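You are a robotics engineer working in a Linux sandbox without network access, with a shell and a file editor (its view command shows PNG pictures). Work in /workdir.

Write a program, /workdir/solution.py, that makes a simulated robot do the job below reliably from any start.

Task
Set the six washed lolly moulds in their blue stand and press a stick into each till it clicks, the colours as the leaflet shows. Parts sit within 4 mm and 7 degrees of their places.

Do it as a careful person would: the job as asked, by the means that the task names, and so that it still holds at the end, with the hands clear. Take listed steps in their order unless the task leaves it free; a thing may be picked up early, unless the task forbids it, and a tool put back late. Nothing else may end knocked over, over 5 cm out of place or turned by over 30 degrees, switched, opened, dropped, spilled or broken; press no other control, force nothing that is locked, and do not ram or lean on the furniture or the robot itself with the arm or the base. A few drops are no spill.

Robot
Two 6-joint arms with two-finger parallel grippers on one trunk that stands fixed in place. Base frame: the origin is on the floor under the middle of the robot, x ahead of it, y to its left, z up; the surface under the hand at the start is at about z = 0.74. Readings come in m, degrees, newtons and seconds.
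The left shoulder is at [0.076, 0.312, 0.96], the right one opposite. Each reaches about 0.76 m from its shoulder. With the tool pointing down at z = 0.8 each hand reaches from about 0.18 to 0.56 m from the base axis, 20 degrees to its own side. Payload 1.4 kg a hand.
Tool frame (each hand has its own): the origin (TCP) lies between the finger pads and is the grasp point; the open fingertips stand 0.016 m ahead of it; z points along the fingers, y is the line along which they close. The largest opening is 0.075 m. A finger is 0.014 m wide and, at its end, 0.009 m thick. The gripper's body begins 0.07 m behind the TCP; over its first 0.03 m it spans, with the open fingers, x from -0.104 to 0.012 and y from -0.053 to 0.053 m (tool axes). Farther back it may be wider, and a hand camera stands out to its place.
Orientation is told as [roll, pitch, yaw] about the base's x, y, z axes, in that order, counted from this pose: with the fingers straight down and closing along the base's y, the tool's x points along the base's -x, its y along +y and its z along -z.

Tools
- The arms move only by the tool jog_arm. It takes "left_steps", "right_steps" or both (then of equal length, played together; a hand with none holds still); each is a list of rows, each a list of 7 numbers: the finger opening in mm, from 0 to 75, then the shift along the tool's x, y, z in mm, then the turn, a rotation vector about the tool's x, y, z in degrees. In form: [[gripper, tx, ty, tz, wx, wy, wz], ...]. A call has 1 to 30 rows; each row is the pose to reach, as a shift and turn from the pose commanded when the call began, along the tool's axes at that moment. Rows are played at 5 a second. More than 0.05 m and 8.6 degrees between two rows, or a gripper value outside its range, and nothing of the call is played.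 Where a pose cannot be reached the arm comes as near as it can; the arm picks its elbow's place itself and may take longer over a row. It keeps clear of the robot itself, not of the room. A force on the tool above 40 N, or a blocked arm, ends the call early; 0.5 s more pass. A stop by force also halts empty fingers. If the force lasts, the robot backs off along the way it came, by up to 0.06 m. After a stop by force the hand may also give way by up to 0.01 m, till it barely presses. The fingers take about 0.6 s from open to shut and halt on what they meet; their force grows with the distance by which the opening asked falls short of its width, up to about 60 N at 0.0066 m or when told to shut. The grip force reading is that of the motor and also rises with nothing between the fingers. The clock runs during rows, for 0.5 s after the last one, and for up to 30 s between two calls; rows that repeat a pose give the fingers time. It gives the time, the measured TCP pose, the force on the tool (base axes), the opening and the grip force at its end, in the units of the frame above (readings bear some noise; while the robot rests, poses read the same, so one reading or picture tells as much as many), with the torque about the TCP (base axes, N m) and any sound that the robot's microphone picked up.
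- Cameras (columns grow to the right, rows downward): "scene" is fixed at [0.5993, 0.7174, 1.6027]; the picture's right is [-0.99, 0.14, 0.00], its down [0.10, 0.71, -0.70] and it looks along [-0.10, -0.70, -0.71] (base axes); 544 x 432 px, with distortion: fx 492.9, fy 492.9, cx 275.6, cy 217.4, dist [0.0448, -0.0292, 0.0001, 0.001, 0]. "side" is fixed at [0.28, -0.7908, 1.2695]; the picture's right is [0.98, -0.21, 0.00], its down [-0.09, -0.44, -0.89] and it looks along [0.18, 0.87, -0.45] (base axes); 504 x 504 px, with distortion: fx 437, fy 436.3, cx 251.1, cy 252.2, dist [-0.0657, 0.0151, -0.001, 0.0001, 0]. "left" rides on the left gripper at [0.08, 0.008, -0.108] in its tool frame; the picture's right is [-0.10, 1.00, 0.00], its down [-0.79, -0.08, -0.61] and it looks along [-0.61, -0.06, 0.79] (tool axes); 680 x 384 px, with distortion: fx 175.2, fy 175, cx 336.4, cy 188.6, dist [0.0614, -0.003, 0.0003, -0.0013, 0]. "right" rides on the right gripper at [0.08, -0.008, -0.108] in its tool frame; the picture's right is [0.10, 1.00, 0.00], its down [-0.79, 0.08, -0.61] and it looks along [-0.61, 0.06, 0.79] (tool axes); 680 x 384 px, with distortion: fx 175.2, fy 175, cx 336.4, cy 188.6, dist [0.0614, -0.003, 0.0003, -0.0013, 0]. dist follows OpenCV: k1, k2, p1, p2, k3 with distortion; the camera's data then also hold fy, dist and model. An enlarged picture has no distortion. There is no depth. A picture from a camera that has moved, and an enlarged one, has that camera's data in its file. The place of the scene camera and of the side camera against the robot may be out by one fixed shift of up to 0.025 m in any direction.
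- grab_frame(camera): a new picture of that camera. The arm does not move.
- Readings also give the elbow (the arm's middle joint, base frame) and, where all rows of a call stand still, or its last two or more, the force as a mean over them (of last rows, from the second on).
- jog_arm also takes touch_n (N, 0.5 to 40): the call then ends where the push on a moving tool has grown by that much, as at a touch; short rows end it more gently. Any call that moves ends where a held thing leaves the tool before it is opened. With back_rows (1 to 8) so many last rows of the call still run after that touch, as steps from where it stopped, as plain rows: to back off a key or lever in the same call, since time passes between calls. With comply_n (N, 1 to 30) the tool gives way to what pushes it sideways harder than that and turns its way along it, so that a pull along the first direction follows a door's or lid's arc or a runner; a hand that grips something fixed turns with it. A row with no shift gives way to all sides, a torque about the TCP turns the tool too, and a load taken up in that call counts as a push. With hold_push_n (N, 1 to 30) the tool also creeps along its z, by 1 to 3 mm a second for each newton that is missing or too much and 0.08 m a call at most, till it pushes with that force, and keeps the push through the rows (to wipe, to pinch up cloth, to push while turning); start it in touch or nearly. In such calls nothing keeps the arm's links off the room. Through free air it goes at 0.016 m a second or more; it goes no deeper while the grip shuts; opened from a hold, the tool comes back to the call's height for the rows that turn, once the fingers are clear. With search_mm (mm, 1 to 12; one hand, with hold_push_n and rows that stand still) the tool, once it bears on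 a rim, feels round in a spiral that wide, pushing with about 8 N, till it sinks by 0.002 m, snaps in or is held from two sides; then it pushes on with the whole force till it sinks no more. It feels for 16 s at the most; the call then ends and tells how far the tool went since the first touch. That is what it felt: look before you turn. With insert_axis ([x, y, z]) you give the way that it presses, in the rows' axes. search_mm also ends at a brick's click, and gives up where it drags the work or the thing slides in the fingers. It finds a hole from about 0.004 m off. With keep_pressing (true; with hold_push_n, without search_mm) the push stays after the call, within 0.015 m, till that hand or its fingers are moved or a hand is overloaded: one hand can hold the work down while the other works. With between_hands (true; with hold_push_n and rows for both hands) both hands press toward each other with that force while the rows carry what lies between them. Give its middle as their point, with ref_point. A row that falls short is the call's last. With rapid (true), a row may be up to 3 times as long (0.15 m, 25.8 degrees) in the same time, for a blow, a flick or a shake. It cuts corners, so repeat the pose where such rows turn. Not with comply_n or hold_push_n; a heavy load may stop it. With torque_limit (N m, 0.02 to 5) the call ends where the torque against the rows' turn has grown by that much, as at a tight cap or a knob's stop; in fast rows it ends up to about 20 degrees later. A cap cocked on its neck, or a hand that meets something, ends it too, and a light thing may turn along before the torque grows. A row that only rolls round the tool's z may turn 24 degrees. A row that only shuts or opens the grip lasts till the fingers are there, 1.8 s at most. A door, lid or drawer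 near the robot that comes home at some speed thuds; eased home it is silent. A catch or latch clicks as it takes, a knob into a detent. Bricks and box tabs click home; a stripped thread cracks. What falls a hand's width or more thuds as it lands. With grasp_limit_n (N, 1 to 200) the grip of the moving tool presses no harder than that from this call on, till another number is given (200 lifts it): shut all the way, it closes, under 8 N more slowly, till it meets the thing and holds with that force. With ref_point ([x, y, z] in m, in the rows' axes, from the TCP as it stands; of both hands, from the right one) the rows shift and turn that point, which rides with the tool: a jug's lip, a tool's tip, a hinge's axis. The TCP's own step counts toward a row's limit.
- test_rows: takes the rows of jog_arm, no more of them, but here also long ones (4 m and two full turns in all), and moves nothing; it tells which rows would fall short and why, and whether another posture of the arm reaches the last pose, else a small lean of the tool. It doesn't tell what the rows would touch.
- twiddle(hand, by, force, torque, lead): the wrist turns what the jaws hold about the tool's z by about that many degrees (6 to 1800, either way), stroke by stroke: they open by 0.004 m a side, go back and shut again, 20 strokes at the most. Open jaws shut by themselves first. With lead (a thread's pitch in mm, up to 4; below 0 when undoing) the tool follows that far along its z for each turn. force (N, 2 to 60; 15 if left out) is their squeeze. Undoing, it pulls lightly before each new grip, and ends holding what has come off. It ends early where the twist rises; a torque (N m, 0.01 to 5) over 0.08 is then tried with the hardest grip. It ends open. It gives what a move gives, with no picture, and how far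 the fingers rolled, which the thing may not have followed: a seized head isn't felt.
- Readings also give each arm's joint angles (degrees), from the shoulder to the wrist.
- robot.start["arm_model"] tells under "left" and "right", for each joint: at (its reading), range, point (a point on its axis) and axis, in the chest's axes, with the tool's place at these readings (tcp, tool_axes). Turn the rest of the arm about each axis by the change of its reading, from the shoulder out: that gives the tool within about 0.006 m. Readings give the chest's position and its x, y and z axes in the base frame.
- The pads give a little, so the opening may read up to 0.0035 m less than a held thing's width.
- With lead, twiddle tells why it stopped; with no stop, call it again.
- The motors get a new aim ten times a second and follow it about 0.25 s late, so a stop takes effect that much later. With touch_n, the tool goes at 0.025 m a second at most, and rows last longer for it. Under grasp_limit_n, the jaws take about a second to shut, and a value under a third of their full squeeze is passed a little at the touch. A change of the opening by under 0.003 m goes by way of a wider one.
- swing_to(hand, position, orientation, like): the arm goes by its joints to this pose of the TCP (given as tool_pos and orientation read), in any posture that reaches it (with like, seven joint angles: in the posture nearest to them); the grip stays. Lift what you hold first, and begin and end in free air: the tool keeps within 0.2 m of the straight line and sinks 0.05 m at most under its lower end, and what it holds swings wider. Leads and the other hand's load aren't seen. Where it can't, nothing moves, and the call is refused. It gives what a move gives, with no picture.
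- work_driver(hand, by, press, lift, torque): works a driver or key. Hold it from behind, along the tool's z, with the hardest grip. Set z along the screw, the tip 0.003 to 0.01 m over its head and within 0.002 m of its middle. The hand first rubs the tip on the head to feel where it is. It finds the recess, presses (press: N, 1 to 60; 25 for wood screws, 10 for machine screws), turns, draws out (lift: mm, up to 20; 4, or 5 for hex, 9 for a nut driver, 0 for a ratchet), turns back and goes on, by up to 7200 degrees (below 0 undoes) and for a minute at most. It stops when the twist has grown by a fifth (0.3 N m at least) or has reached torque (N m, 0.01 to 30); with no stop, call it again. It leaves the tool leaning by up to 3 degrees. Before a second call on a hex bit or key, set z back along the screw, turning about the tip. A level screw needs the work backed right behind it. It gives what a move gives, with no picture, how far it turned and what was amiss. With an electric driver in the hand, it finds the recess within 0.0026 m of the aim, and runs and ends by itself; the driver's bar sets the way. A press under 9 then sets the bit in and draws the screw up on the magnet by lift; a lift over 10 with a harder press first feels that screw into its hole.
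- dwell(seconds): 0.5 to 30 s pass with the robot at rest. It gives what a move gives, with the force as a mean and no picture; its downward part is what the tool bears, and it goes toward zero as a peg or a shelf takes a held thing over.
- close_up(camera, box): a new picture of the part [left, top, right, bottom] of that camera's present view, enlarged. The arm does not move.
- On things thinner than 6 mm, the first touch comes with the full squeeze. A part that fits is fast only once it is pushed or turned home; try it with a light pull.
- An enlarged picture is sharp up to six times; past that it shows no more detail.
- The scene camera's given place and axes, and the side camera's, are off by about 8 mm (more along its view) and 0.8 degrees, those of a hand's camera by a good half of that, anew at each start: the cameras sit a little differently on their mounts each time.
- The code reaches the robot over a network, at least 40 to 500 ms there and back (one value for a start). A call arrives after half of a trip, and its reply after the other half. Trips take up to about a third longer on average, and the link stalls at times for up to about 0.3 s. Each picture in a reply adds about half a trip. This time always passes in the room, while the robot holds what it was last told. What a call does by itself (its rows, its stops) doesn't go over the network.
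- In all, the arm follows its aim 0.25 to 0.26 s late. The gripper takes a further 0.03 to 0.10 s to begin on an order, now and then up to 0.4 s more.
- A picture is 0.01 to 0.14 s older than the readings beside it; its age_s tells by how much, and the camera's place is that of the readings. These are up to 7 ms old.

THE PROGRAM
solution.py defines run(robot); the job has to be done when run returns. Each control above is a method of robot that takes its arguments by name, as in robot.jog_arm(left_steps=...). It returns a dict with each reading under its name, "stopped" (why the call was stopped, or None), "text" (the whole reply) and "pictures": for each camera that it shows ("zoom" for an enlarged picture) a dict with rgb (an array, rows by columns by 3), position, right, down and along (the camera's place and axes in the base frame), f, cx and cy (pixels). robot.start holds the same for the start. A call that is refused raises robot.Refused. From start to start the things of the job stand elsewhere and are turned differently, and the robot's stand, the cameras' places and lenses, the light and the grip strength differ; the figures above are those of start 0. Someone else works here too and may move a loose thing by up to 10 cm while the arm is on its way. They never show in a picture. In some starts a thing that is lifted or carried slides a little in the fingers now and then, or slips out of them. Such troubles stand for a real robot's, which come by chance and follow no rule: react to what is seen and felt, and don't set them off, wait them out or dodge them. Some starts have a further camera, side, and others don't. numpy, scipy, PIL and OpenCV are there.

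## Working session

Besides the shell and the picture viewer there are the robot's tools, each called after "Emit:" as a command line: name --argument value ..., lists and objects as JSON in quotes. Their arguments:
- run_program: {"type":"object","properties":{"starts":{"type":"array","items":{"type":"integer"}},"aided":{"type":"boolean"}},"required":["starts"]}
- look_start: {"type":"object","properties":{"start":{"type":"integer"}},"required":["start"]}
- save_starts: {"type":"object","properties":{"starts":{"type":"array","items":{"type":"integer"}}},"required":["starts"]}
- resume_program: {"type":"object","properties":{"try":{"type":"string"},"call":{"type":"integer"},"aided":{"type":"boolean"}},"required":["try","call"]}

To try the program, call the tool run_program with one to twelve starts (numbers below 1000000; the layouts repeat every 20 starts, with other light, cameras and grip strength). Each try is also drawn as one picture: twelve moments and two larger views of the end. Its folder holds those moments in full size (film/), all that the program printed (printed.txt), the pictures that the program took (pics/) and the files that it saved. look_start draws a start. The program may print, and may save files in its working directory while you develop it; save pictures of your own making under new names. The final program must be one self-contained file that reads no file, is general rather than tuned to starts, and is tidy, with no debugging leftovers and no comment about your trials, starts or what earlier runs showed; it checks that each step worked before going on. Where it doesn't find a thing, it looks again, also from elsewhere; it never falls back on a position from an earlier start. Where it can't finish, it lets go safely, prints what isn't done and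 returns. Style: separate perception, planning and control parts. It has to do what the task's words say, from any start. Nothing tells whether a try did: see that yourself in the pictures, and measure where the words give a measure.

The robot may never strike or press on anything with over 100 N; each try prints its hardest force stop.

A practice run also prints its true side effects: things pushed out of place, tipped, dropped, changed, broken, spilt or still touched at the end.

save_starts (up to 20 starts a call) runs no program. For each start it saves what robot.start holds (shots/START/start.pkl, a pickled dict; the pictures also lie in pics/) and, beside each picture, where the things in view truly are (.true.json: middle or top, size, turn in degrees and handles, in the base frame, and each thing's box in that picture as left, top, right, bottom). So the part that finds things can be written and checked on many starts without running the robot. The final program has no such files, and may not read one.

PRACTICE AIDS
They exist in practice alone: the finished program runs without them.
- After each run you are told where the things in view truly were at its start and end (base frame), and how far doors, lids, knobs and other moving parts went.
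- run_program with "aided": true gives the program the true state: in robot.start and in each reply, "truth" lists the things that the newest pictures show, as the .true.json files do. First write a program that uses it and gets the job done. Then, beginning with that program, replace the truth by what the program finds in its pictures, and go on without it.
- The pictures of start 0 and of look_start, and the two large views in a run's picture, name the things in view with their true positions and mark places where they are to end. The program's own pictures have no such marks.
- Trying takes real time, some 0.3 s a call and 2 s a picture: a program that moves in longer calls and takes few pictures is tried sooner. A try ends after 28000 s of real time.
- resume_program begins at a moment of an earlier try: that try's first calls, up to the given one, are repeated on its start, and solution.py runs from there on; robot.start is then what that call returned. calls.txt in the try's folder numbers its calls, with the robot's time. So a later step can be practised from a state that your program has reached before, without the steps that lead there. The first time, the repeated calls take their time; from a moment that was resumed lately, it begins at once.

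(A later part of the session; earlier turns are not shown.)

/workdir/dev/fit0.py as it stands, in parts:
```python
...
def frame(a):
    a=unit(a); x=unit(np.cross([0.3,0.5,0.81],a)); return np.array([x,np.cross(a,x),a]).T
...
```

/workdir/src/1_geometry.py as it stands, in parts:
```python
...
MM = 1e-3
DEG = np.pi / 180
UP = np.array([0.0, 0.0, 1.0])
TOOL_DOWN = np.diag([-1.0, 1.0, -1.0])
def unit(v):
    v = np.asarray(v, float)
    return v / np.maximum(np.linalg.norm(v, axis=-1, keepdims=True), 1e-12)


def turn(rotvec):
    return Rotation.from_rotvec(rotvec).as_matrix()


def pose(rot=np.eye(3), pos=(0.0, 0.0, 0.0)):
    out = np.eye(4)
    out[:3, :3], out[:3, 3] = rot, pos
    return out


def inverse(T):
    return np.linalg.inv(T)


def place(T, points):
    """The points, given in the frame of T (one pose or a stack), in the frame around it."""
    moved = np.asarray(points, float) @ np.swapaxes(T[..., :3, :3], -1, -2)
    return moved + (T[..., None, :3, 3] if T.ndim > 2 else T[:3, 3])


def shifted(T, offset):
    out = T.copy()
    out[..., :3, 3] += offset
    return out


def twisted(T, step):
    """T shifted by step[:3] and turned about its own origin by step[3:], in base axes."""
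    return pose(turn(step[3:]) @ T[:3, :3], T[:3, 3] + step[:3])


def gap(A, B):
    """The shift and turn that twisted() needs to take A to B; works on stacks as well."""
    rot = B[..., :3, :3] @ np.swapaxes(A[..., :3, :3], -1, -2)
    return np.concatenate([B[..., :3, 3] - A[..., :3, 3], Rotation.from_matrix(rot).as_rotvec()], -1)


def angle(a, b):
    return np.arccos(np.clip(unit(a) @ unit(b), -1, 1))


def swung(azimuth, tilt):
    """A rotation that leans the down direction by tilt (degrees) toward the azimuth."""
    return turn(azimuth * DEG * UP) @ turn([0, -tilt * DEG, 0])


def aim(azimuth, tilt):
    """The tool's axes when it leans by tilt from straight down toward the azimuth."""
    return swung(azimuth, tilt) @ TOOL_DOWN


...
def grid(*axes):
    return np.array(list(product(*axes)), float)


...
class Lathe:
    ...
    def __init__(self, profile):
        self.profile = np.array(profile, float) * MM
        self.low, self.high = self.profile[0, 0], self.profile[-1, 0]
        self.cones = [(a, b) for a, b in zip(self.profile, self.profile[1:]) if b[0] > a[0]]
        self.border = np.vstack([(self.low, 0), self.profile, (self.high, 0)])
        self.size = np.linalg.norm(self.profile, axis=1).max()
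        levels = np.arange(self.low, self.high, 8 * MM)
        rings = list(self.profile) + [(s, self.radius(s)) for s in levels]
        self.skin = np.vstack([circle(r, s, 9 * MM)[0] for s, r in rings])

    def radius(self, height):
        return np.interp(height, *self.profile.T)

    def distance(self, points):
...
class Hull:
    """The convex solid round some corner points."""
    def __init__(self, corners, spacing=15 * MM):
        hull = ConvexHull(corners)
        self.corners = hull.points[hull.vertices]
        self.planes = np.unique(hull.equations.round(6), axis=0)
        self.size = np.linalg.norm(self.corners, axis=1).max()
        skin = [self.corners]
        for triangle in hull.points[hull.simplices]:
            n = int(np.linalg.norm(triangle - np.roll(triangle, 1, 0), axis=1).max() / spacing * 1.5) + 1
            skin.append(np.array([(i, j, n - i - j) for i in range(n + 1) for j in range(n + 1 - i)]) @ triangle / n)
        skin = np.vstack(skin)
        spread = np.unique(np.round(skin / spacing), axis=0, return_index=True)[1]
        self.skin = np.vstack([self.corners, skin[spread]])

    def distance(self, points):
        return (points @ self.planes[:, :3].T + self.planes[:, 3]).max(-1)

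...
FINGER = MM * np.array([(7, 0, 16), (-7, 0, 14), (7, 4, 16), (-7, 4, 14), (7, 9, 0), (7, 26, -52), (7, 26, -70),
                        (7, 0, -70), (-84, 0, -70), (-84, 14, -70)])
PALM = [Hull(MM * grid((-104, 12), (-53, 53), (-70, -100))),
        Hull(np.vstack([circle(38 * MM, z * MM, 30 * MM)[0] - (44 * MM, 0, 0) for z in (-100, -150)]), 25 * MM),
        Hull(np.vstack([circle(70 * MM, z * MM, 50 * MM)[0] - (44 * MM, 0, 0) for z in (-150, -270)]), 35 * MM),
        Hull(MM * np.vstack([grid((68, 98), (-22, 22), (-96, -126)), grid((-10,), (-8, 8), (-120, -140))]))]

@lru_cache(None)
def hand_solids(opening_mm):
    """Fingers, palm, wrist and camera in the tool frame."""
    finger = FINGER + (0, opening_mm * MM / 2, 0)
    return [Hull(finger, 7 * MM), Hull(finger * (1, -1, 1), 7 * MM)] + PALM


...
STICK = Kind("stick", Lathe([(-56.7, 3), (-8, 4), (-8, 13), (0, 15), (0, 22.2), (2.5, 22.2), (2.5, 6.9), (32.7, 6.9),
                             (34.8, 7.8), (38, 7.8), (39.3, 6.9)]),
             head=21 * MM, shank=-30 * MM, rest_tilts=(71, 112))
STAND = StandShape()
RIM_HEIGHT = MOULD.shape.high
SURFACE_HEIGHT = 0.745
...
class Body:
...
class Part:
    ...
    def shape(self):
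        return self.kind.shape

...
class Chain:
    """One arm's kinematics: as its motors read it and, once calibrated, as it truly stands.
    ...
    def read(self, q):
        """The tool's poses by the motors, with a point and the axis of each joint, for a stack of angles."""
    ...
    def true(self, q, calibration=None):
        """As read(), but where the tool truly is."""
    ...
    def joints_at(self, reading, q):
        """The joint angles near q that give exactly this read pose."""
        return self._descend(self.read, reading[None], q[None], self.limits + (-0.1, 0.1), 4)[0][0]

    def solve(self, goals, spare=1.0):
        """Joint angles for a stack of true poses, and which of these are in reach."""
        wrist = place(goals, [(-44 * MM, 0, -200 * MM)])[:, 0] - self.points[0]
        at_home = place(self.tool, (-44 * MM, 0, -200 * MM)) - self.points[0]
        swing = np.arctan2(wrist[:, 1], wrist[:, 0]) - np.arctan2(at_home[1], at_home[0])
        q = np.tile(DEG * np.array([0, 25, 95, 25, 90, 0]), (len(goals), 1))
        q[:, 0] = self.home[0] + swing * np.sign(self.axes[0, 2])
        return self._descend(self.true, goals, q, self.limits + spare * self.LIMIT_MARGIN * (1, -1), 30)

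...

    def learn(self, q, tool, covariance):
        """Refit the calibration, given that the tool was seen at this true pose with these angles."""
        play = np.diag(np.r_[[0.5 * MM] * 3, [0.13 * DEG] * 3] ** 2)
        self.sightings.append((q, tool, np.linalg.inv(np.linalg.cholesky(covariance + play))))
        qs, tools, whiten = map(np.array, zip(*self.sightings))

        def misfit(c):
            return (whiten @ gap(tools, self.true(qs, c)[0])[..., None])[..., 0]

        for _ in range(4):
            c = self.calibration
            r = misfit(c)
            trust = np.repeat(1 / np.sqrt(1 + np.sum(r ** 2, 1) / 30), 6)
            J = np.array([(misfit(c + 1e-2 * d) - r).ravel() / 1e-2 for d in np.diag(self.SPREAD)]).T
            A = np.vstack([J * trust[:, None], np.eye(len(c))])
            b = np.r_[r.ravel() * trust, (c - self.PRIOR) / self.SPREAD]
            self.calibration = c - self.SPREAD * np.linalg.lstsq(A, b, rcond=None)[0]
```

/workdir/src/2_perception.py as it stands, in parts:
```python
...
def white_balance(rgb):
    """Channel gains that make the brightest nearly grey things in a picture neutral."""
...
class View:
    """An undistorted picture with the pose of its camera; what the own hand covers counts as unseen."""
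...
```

View /workdir/view/a.png

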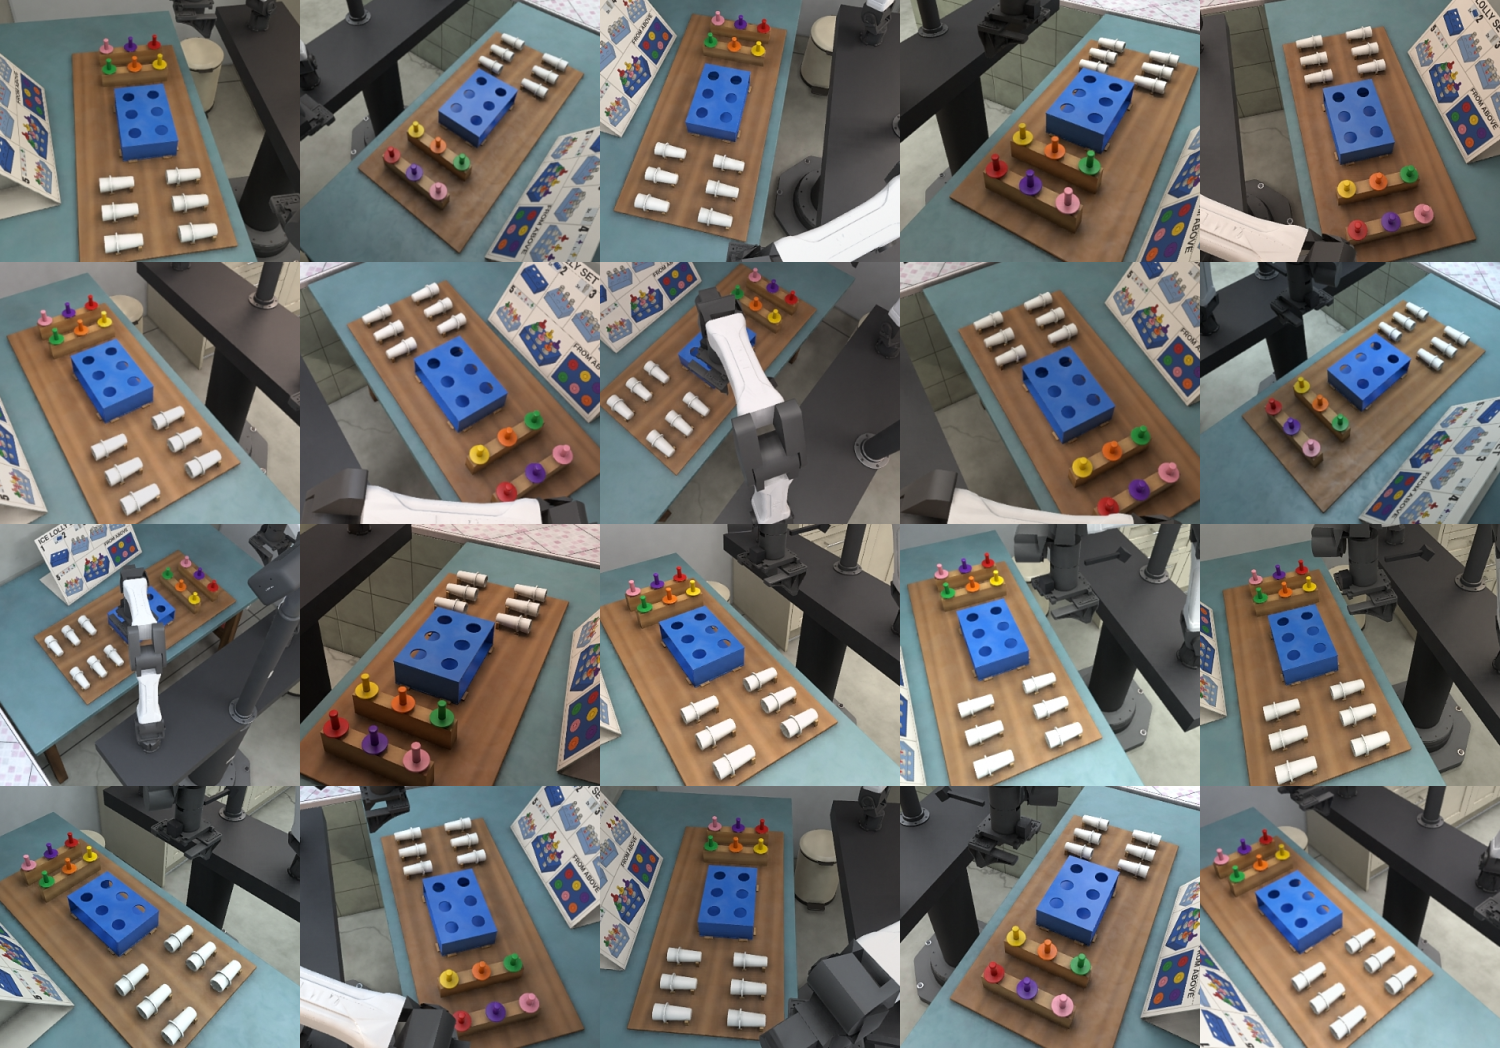

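```bash
cd /workdir && python3 - <<'E'
import re
s=open('src/1_geometry.py').read()
s=s.replace("""        self.size = np.linalg.norm(self.profile, axis=1).max()
        levels""","""        levels""")
s=s.replace("""        self.size = np.linalg.norm(self.corners, axis=1).max()
""","")
s=s.replace("""

@lru_cache(None)
def hand_skin(opening_mm):
    return np.vstack([solid.skin for solid in hand_solids(opening_mm)])
""","")
s=s.replace('''def hand_solids(opening_mm):
    """Fingers, palm, wrist and camera in the tool frame."""
    finger = FINGER + (0, opening_mm * MM / 2, 0)
    return [Hull(finger, 7 * MM), Hull(finger * (1, -1, 1), 7 * MM)] + PALM
''','''def fingers(opening_mm):
    finger = FINGER + (0, opening_mm * MM / 2, 0)
    return [Hull(finger, 7 * MM), Hull(finger * (1, -1, 1), 7 * MM)]


def hand_bodies(opening, tool=np.eye(4)):
    """Fingers, palm, wrist and camera of a hand at this pose."""
    return [Body(shape, tool) for shape in fingers(round(opening / MM)) + PALM]
''')
s=s.replace('''    def learn(self''','''    def ease(self, q):
        """From 0 to 1, how far each posture of a stack keeps from the joints' limits."""
        slack = np.minimum(q - self.limits[:, 0] - self.LIMIT_MARGIN[:, 0],
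                           self.limits[:, 1] - self.LIMIT_MARGIN[:, 1] - q)
        return np.clip(slack.min(-1) / (15 * DEG), 0, 1)

    def bearing(self, point):
        """The azimuth of a point, in degrees, from the arm's foot."""
        return np.arctan2(point[..., 1] - self.points[0, 1], point[..., 0] - self.points[0, 0]) / DEG

    def learn(self''')
s=s.replace('''    def solve(self, goals, spare=1.0):
        """Joint angles for a stack of true poses, and which of these are in reach."""''','''    def solve(self, goals, spare=1.0):
        """Joint angles for a stack of true poses, and which are in reach with some of the margin to spare."""''')
open('src/1_geometry.py','w').write(s)
E
cat > src/3_planning.py <<'E'
# ======================================================================================
# Planning
# ======================================================================================

GRIP_POINT = MM * np.array([-1, 0, 4])
STAND_OFF = 45 * MM
HOVER = 12 * MM
ROOMY = 15 * MM
TIGHT = 2.5 * MM
HEAD_LEANS = np.r_[-60:61:5]
ANY_LEANS = np.r_[-130:131:10]
SPINS = np.r_[0:360:10]


class Scene:
    """What is known of the room. It is levelled on the stand as that was first seen."""

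    def __init__(self):
        self.stand = None
        self.colours = None
        self.parts = []
        self.fixtures = []

    @property
    def floor(self):
        return self.stand.pose[2, 3] - STAND.HEIGHT if self.stand else SURFACE_HEIGHT + 0.12

    def bodies(self, *without):
        stand = [self.stand] if self.stand else []
        return [body for body in stand + self.fixtures + self.parts if body not in without]

    def seat(self, kind, hole):
        """The pose in which a part is to end."""
        return self.stand.pose @ pose(pos=STAND.HOLES[hole] + (RIM_HEIGHT * UP if kind is STICK else 0))

    def seated(self, kind, hole):
        return next((part for part in self.parts if part.kind is kind and part.hole == hole), None)

    def move_stand(self, T):
        self.stand.pose = T
        for part in self.parts:
            if part.hole is not None:
                part.pose = self.seat(part.kind, part.hole)


def cloud(bodies):
    return np.vstack([np.empty((0, 3))] + [place(body.pose, body.shape.skin) for body in bodies])


def nearest(bodies, points):
    """For each set of points in a stack, the distance to the bodies, up to ROOMY."""
    least = np.full(len(points), ROOMY)
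    for body in bodies:
        local = place(inverse(body.pose), points)
        low, high = body.shape.skin.min(0) - ROOMY, body.shape.skin.max(0) + ROOMY
        near = np.nonzero(np.all((local > low) & (local < high), -1))
        np.minimum.at(least, near[0], body.shape.distance(local[near]))
    return least


def clearance(carried, tools, bodies, floor=-np.inf):
    """For each tool pose, how far what the tool carries keeps from the bodies and the floor."""
    points = place(tools, cloud(carried))
    return np.min([nearest(bodies, points), nearest(carried, place(inverse(tools), cloud(bodies))),
                   points[..., 2].min(1) - floor], 0)


def rate(arm, ways, opening, bodies, floor):
    """How reachable and clear each way (a few tool poses in a row) is for a hand; -inf where it is not."""
    count, stations = ways.shape[:2]
    scores = np.full(count, -np.inf)
    good = np.flatnonzero(np.all(plausible(arm, ways), 1))
    if len(good):
        q, reached = arm.chain.solve(ways[good].reshape(-1, 4, 4))
        scores[good] = np.where(reached, arm.chain.ease(q), -np.inf).reshape(-1, stations).min(1)
    good = np.flatnonzero(np.isfinite(scores))
    for some in np.array_split(good, len(good) // 40 + 1) if len(good) else ():
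        room = clearance(hand_bodies(opening), ways[some].reshape(-1, 4, 4), bodies, floor)
        room = room.reshape(-1, stations).min(1)
        scores[some] += np.where(room > TIGHT, 2 * np.sqrt(np.abs(room) / ROOMY), -np.inf)
    return scores


def plausible(arm, tools):
    """A quick test that leaves out tools turned far from the arm's easy posture."""
    outward = tools[..., :3, 3] - arm.chain.points[0]
    outward = unit(outward * (1, 1, 0))
    return (np.sum(tools[..., :3, 2] * unit(outward - 1.5 * UP), -1) > 0.3) & \
           (np.sum(tools[..., :3, 0] * unit(outward + UP), -1) < 0.3)


def squared(T):
    """The same axis as T, with its x in the upright plane through that axis."""
    axis = T[:3, 2]
    return pose(swung(np.arctan2(-axis[1], -axis[0]) / DEG, angle(axis, UP) / DEG), T[:3, 3])


def grasps(height, leans):
    """Tool poses in a part's frame, for each lean from its axis and each spin round it."""
    return np.array([[pose(aim(spin, lean), height * UP) @ pose(pos=-GRIP_POINT) for spin in SPINS] for lean in leans])


def opening_for(kind, height):
    """The opening with which the fingers go round a part, and leave it."""
    return max(2 * kind.shape.radius(height) + 18 * MM, 34 * MM)


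def backed(tool, distance=STAND_OFF):
    return tool @ pose(pos=-distance * UP)


def lift_of(part):
    """How far a part is lifted to come free."""
    return HOVER - part.shape.low if part.racked or part.hole is not None else 35 * MM


def put_ways(kind, seats, grips):
    """Hovering, seated and withdrawn tool poses for parts held in these ways."""
    down = seats @ inverse(grips)
    return np.stack([shifted(down, (HOVER - kind.shape.low) * UP), down, backed(down)], -3)


def fits_hand(kind, tools, opening):
    """Whether the open hand keeps off the part itself at these poses in the part's frame."""
    return clearance(hand_bodies(opening), tools, [Body(kind.shape, np.eye(4))]) > 1.5 * MM


def rate_leans(arm, scene, part, hole):
    """How well an arm can put a part in its hole, for each lean of a grasp at its head."""
    kind, opening = part.kind, opening_for(part.kind, part.kind.head)
    options = grasps(kind.head, HEAD_LEANS)
    ways = put_ways(kind, scene.seat(kind, hole), inverse(options))
    scores = rate(arm, ways.reshape(-1, 3, 4, 4), opening, scene.bodies(part), scene.floor)
    scores = scores.reshape(options.shape[:2]).max(1) - np.abs(HEAD_LEANS - 25) / 40
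    return np.where(fits_hand(kind, options[:, 0], opening), scores, -np.inf)


@dataclass
class Grasp:
    """A hand's pose in a part's frame, and the opening with which it goes there."""
    arm: object
    tool: np.ndarray
    opening: float
    score: float


def best_pick(arm, scene, part, height, leans, bonus):
    opening = opening_for(part.kind, height)
    options = grasps(height, leans)
    bonus = np.where(fits_hand(part.kind, options[:, 0], opening), bonus, -np.inf)
    options, bonus = options[np.isfinite(bonus)].reshape(-1, 4, 4), np.repeat(bonus[np.isfinite(bonus)], len(SPINS))
    if not len(options):
        return None
    tools = part.pose @ options
    ways = np.stack([backed(tools), tools, shifted(tools, lift_of(part) * UP)], 1)
    scores = rate(arm, ways, opening, scene.bodies(part), scene.floor) + bonus
    best = scores.argmax()
    return Grasp(arm, options[best], opening, scores[best]) if np.isfinite(scores[best]) else None


def plan_pick(arms, scene, part, hole):
    """The best grasp with which one arm can bring the part home, or else one from which it can be passed on."""
    kind = part.kind
    found = [best_pick(arm, scene, part, kind.head, HEAD_LEANS, rate_leans(arm, scene, part, hole)) for arm in arms]
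    for height, lean in ((kind.shank, 110), (kind.head, 50)):
        if not any(found):
            found = [best_pick(arm, scene, part, height, ANY_LEANS, -np.abs(np.abs(ANY_LEANS) - lean) / 40)
                     for arm in arms]
    return max(filter(None, found), key=lambda grasp: grasp.score, default=None)


def plan_put(arm, scene, hole):
    """The pose, turned as suits the arm, in which the held part is to end; None if the arm cannot put it there."""
    kind = arm.part.kind
    height = place(inverse(arm.grip), GRIP_POINT)[2]
    if height < 0:
        return None
    seats = scene.seat(kind, hole) @ np.array([pose(swung(spin, 0)) for spin in range(0, 360, 5)])
    scores = rate(arm, put_ways(kind, seats, arm.grip), opening_for(kind, height), scene.bodies(arm.part), scene.floor)
    return seats[scores.argmax()] if np.isfinite(scores.max()) else None


def plan_meetings(giver, taker, scene, hole):
    """Ways to pass the held part on, the best first: the giver's pose and the taker's grasp."""
    part, kind = giver.part, giver.part.kind
    if place(inverse(giver.grip), GRIP_POINT)[2] < 0:
        height, leans, bonus = kind.head, HEAD_LEANS, rate_leans(taker, scene, part, hole)
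    else:
        height, leans, bonus = kind.shank, ANY_LEANS, -np.abs(np.abs(ANY_LEANS) - 110) / 40
    opening = opening_for(kind, height)
    options = grasps(height, leans)[:, ::2]
    bonus = np.where(fits_hand(kind, options[:, 0], opening), bonus, -np.inf)
    options, bonus = options[np.isfinite(bonus)].reshape(-1, 4, 4), np.repeat(bonus[np.isfinite(bonus)], len(SPINS) // 2)
    if not len(options):
        return
    giving_hand = hand_bodies(opening_for(kind, kind.shank), inverse(giver.grip))
    room = clearance(hand_bodies(opening), options, giving_hand)
    options, bonus = options[room > 2 * TIGHT], (bonus + 2 * room / ROOMY)[room > 2 * TIGHT]

    spots = scene.stand.pose[:3, 3] + grid((-0.06, 0), (-0.05, 0.05), (0.12, 0.16))
    attitudes = grid(range(-40, 41, 20), range(20, 81, 15), range(-100, 101, 25))
    offers = []
    for spot, (azimuth, tilt, roll) in product(spots, attitudes):
        rot = aim(giver.chain.bearing(spot) + azimuth, tilt) @ turn(roll * DEG * UP)
        offers.append(pose(rot, spot - rot @ giver.grip[:3, 3]))
    offers = np.array(offers)
    q, reached = giver.chain.solve(offers)
    offers, ease = offers[reached], giver.chain.ease(q[reached])
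    takes = (offers @ giver.grip)[:, None] @ options
    i, j = np.nonzero(plausible(taker, takes))
    if not len(i):
        return
    q, reached = taker.chain.solve(takes[i, j])
    apart = 1 - np.sum(offers[i, :3, 2] * takes[i, j, :3, 2], 1)
    scores = ease[i] + taker.chain.ease(q) + bonus[j] + apart - 5 * takes[i, j, 2, 3]
    others = scene.bodies(part)
    for k in np.argsort(-np.where(reached, scores, -np.inf))[:min(150, reached.sum())]:
        offer, take = offers[i[k]], takes[i[k], j[k]]
        giving, taking = np.array([[offer, backed(offer)]]), np.array([[backed(take), take]])
        if rate(giver, giving, opening, others, scene.floor)[0] > 2 and rate(taker, taking, opening, others, scene.floor)[0] > 2:
            yield offer, Grasp(taker, options[j[k]], opening, scores[k])


def plan_view(arm, scene, target, distance, azimuth=0, tilt=20, roll=0):
    """A clear pose, as near as may be to the wished attitude, from which the hand's camera sees the target."""
    changes = grid((0, -15, 15, -30, 30), (0, -10, 10, 20, 30, 40))
    tools = np.array([backed(pose(aim(arm.chain.bearing(target) + azimuth + a, tilt + t) @ turn(roll * DEG * UP), target),
                             distance) for a, t in changes])
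    scores = rate(arm, tools[:, None], arm.width, scene.bodies(arm.part), scene.floor)
    scores = np.where(scores > 2, np.minimum(scores, 2.5), -np.inf) - np.linalg.norm(changes, axis=1) / 30
    return tools[scores.argmax()] if np.isfinite(scores.max()) else None


def plan_route(arm, scene, goal, others):
    """Joint angles that lead an arm to a true pose, over whatever is in the way; None if it is out of reach."""
    (end,), (reached,) = arm.chain.solve(goal[None], spare=0.3)
    if not reached:
        return None
    carried, bodies = arm.carried(), scene.bodies(arm.part) + others
    best = None
    for first, second in sorted(product((0, 6, 13, 22), repeat=2), key=sum):
        corners = np.array([arm.q, arm.q - first * SHOULDER_DEGREE, end - second * SHOULDER_DEGREE, end])
        legs = [np.linspace(a, b, int(np.abs(b - a).max() / (1.5 * DEG)) + 1, endpoint=False)
                for a, b in zip(corners, corners[1:]) if np.any(a != b)]
        route = np.vstack(legs + [end])
        tools = arm.chain.true(route)[0]
        room = clearance(carried, tools, bodies, scene.floor)
        from_ends = np.min([np.linalg.norm(tools[:, :3, 3] - tools[k, :3, 3], axis=1) / 4 + room[k] for k in (0, -1)], 0)
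        lack = np.max(np.minimum(from_ends, ROOMY) - room)
        if best is None or lack < best[0]:
            best = lack, route
        if lack < 1 * MM:
            break
    return best[1]


SHOULDER_DEGREE = DEG * np.array([0, 1, 0, 0, 0, 0])
E
cat > src/4_control.py <<'E'
# ======================================================================================
# Control
# ======================================================================================

WIDE_OPEN = 75 * MM
ROW_SHIFT = 45 * MM
ROW_TURN = 7.5 * DEG
ROWS_PER_CALL = 30


class Trouble(Exception):
    """A step did not work out."""


def camera_pose(picture):
    axes = np.array([picture["right"], picture["down"], picture["along"]]).T
    return pose(Rotation.from_matrix(axes).as_matrix(), picture["position"])


class Arm:
    """One arm with its hand and camera. Callers give and get true poses."""

    def __init__(self, robot, side):
        self.robot, self.side = robot, side
        self.chain = Chain(robot.start, side)
        self.note(robot.start)
        self.opening = WIDE_OPEN
        self.lens = robot.start["pictures"][side]
        self.told_mount = self.mount = inverse(self.reading) @ camera_pose(self.lens)
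        self.gains = None
        self.part = self.grip = None

    def note(self, reply):
        rot = Rotation.from_euler("xyz", reply[f"{self.side}_orientation"], degrees=True).as_matrix()
        self.q = DEG * np.array(reply[f"{self.side}_joint angles"])[self.chain.used]
        self.note_pose(pose(rot @ TOOL_DOWN, reply[f"{self.side}_tool_pos"]))
        self.width = float(np.clip(reply[f"{self.side}_gripper_width"], 0, WIDE_OPEN))
        self.force = np.array(reply[f"{self.side}_ft_force"])

    def note_pose(self, reading):
        self.reading = reading
        self.q = self.chain.joints_at(reading, self.q)

    @property
    def tool(self):
        return self.chain.true(self.q[None])[0][0]

    def carried(self, tool=np.eye(4)):
        """The hand and what it holds."""
        held = [Body(self.part.shape, tool @ self.grip)] if self.part else []
        return hand_bodies(self.width, tool) + held

    def hold(self, part):
        self.part, self.grip = part, inverse(self.tool) @ part.pose

    def play(self, readings, **options):
        """Play rows that lead through these read poses. The motors' lag at the start carries over."""
        relative = inverse(self.reading) @ np.array(readings)
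        rows = np.c_[np.full(len(relative), self.opening / MM), relative[:, :3, 3] / MM,
                     Rotation.from_matrix(relative[:, :3, :3]).as_rotvec(degrees=True)]
        reply = self.robot.jog_arm(**{f"{self.side}_steps": rows.round(3).tolist()}, **options)
        self.note(reply)
        if self.part:
            self.part.pose = self.tool @ self.grip
        return reply

    def follow(self, readings, pace=1.0, **options):
        """Move along a finely sampled path of read poses, easing in and out. Gives the last reply."""
        moves = gap(readings[:-1], readings[1:])
        rows = np.maximum(np.linalg.norm(moves[:, :3], axis=1) / ROW_SHIFT, np.linalg.norm(moves[:, 3:], axis=1) / ROW_TURN)
        passed = np.r_[0, np.cumsum(rows + 1e-9)]
        times = np.linspace(0, 1, int(1.35 * passed[-1] / pace) + 2)[1:]
        spots = np.interp(passed[-1] * (times - 0.3 * np.sin(2 * np.pi * times) / (2 * np.pi)), passed, range(len(passed)))
        before = np.minimum(spots.astype(int), len(moves) - 1)
        path = [twisted(readings[i], moves[i] * (spot - i)) for i, spot in zip(before, spots)]
        for first in range(0, len(path), ROWS_PER_CALL):
            reply = self.play(path[first:first + ROWS_PER_CALL], **options)
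            if reply["stopped"] or "out of reach" in reply["text"]:
                break
        return reply

    def reading_for(self, goal):
        (q,), (reached,) = self.chain.solve(goal[None], spare=0.0)
        if not reached:
            raise Trouble(f"a pose is out of the {self.side} arm's reach")
        return self.chain.read(q[None])[0][0]

    def reach(self, goal, pace=0.5, **options):
        """Move straight to a true pose. Gives the reply."""
        return self.follow(np.array([self.reading, self.reading_for(goal)]), pace, **options)

    def check(self, reply):
        if reply["stopped"]:
            raise Trouble(f"the {self.side} arm was stopped: {reply['stopped']}")
        if "out of reach" in reply["text"]:
            raise Trouble(f"the {self.side} arm fell short of its goal")

    def go(self, goal, pace=0.5, **options):
        self.check(self.reach(goal, pace, **options))

    def travel(self, route):
        self.check(self.follow(self.chain.read(np.vstack([self.q, route]))[0]))

    def settle(self, goal, within=0.8 * MM):
        """Make up for the joints' friction until the tool stands at the goal."""
        for _ in range(4):
            error = gap(self.tool, goal)
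            if np.linalg.norm(error[:3]) < within and np.linalg.norm(error[3:]) < 0.8 * DEG:
                return
            self.go(goal)

    def set_fingers(self, opening, **options):
        self.opening = opening
        return self.play([self.reading], **options)

    def look(self, points=None):
        """An enlarged picture round the points, or of the whole view."""
        size = np.array(self.lens["rgb"].shape[1::-1], float)
        low, high = np.zeros(2), size
        if points is not None:
            local = place(inverse(self.tool @ self.mount), points)
            flat = np.clip(local[:, :2] / np.maximum(local[:, 2:], 0.02), -2, 2)
            flat *= 1 + self.lens.get("dist", [0])[0] * np.sum(flat ** 2, 1, keepdims=True)
            pixels = np.clip((self.lens["cx"], self.lens["cy"]) + self.lens["f"] * flat, 0, size)
            part = size * np.clip(np.max((np.ptp(pixels, axis=0) + 24) / size), 0.25, 1)
            low = np.clip((pixels.min(0) + pixels.max(0) - part) / 2, 0, size - part)
            high = low + part
        picture = self.robot.close_up(camera=self.side, box=np.r_[low, high].round().astype(int).tolist())["pictures"]["zoom"]
        self.note_pose(camera_pose(picture) @ inverse(self.told_mount))
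        if self.gains is None:
            self.gains = white_balance(picture["rgb"])
        tool = self.tool
        own_hand = [place(tool, body.shape.corners) for body in hand_bodies(self.width)[:3]]
        return View(picture, tool @ self.mount, self.gains, own_hand)
E
cat > dev/wrap.py <<'E'

# ---- dev only: log calls
import pickle as _pk, traceback as _tb, time as _tm
_run = run
class _Log:
    def __init__(s, robot):
        s._r = robot; s.start = robot.start; s.Refused = robot.Refused; s.log = [('start', {}, s._pack(robot.start))]
    def _pack(s, r):
        r = dict(r)
        if 'pictures' in r:
            r['pictures'] = {c: dict(p, rgb=cv2.imencode('.png', p['rgb'])[1]) for c, p in r['pictures'].items()}
        return r
    def __getattr__(s, name):
        def call(**k):
            try: r = getattr(s._r, name)(**k)
            except s.Refused as e:
                s.log.append((name, k, {'refused': str(e)})); raise
            s.log.append((name, k, s._pack(r))); return r
        return call
def run(robot):
    r = _Log(robot)
    try: _run(r)
    except Exception: print(_tb.format_exc())
    finally: _pk.dump(r.log, open('log.pkl', 'wb'))
E
cat > dev/build.sh <<'E'
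#!/bin/bash
# build.sh [extra dev files...] ; no args -> final file
cd /workdir
python3 - "$@" <<'P'
import sys,glob
parts=[open(f).read().strip('\n') for f in sorted(glob.glob('src/[1-5]*.py'))]+[open(f).read().strip('\n') for f in sys.argv[1:]]
src='\n\n\n'.join(parts)+'\n'
compile(src,'solution.py','exec'); open('solution.py','w').write(src); print(src.count('\n'),'lines')
P
E
chmod +x dev/build.sh
```

```text
(no output)
```

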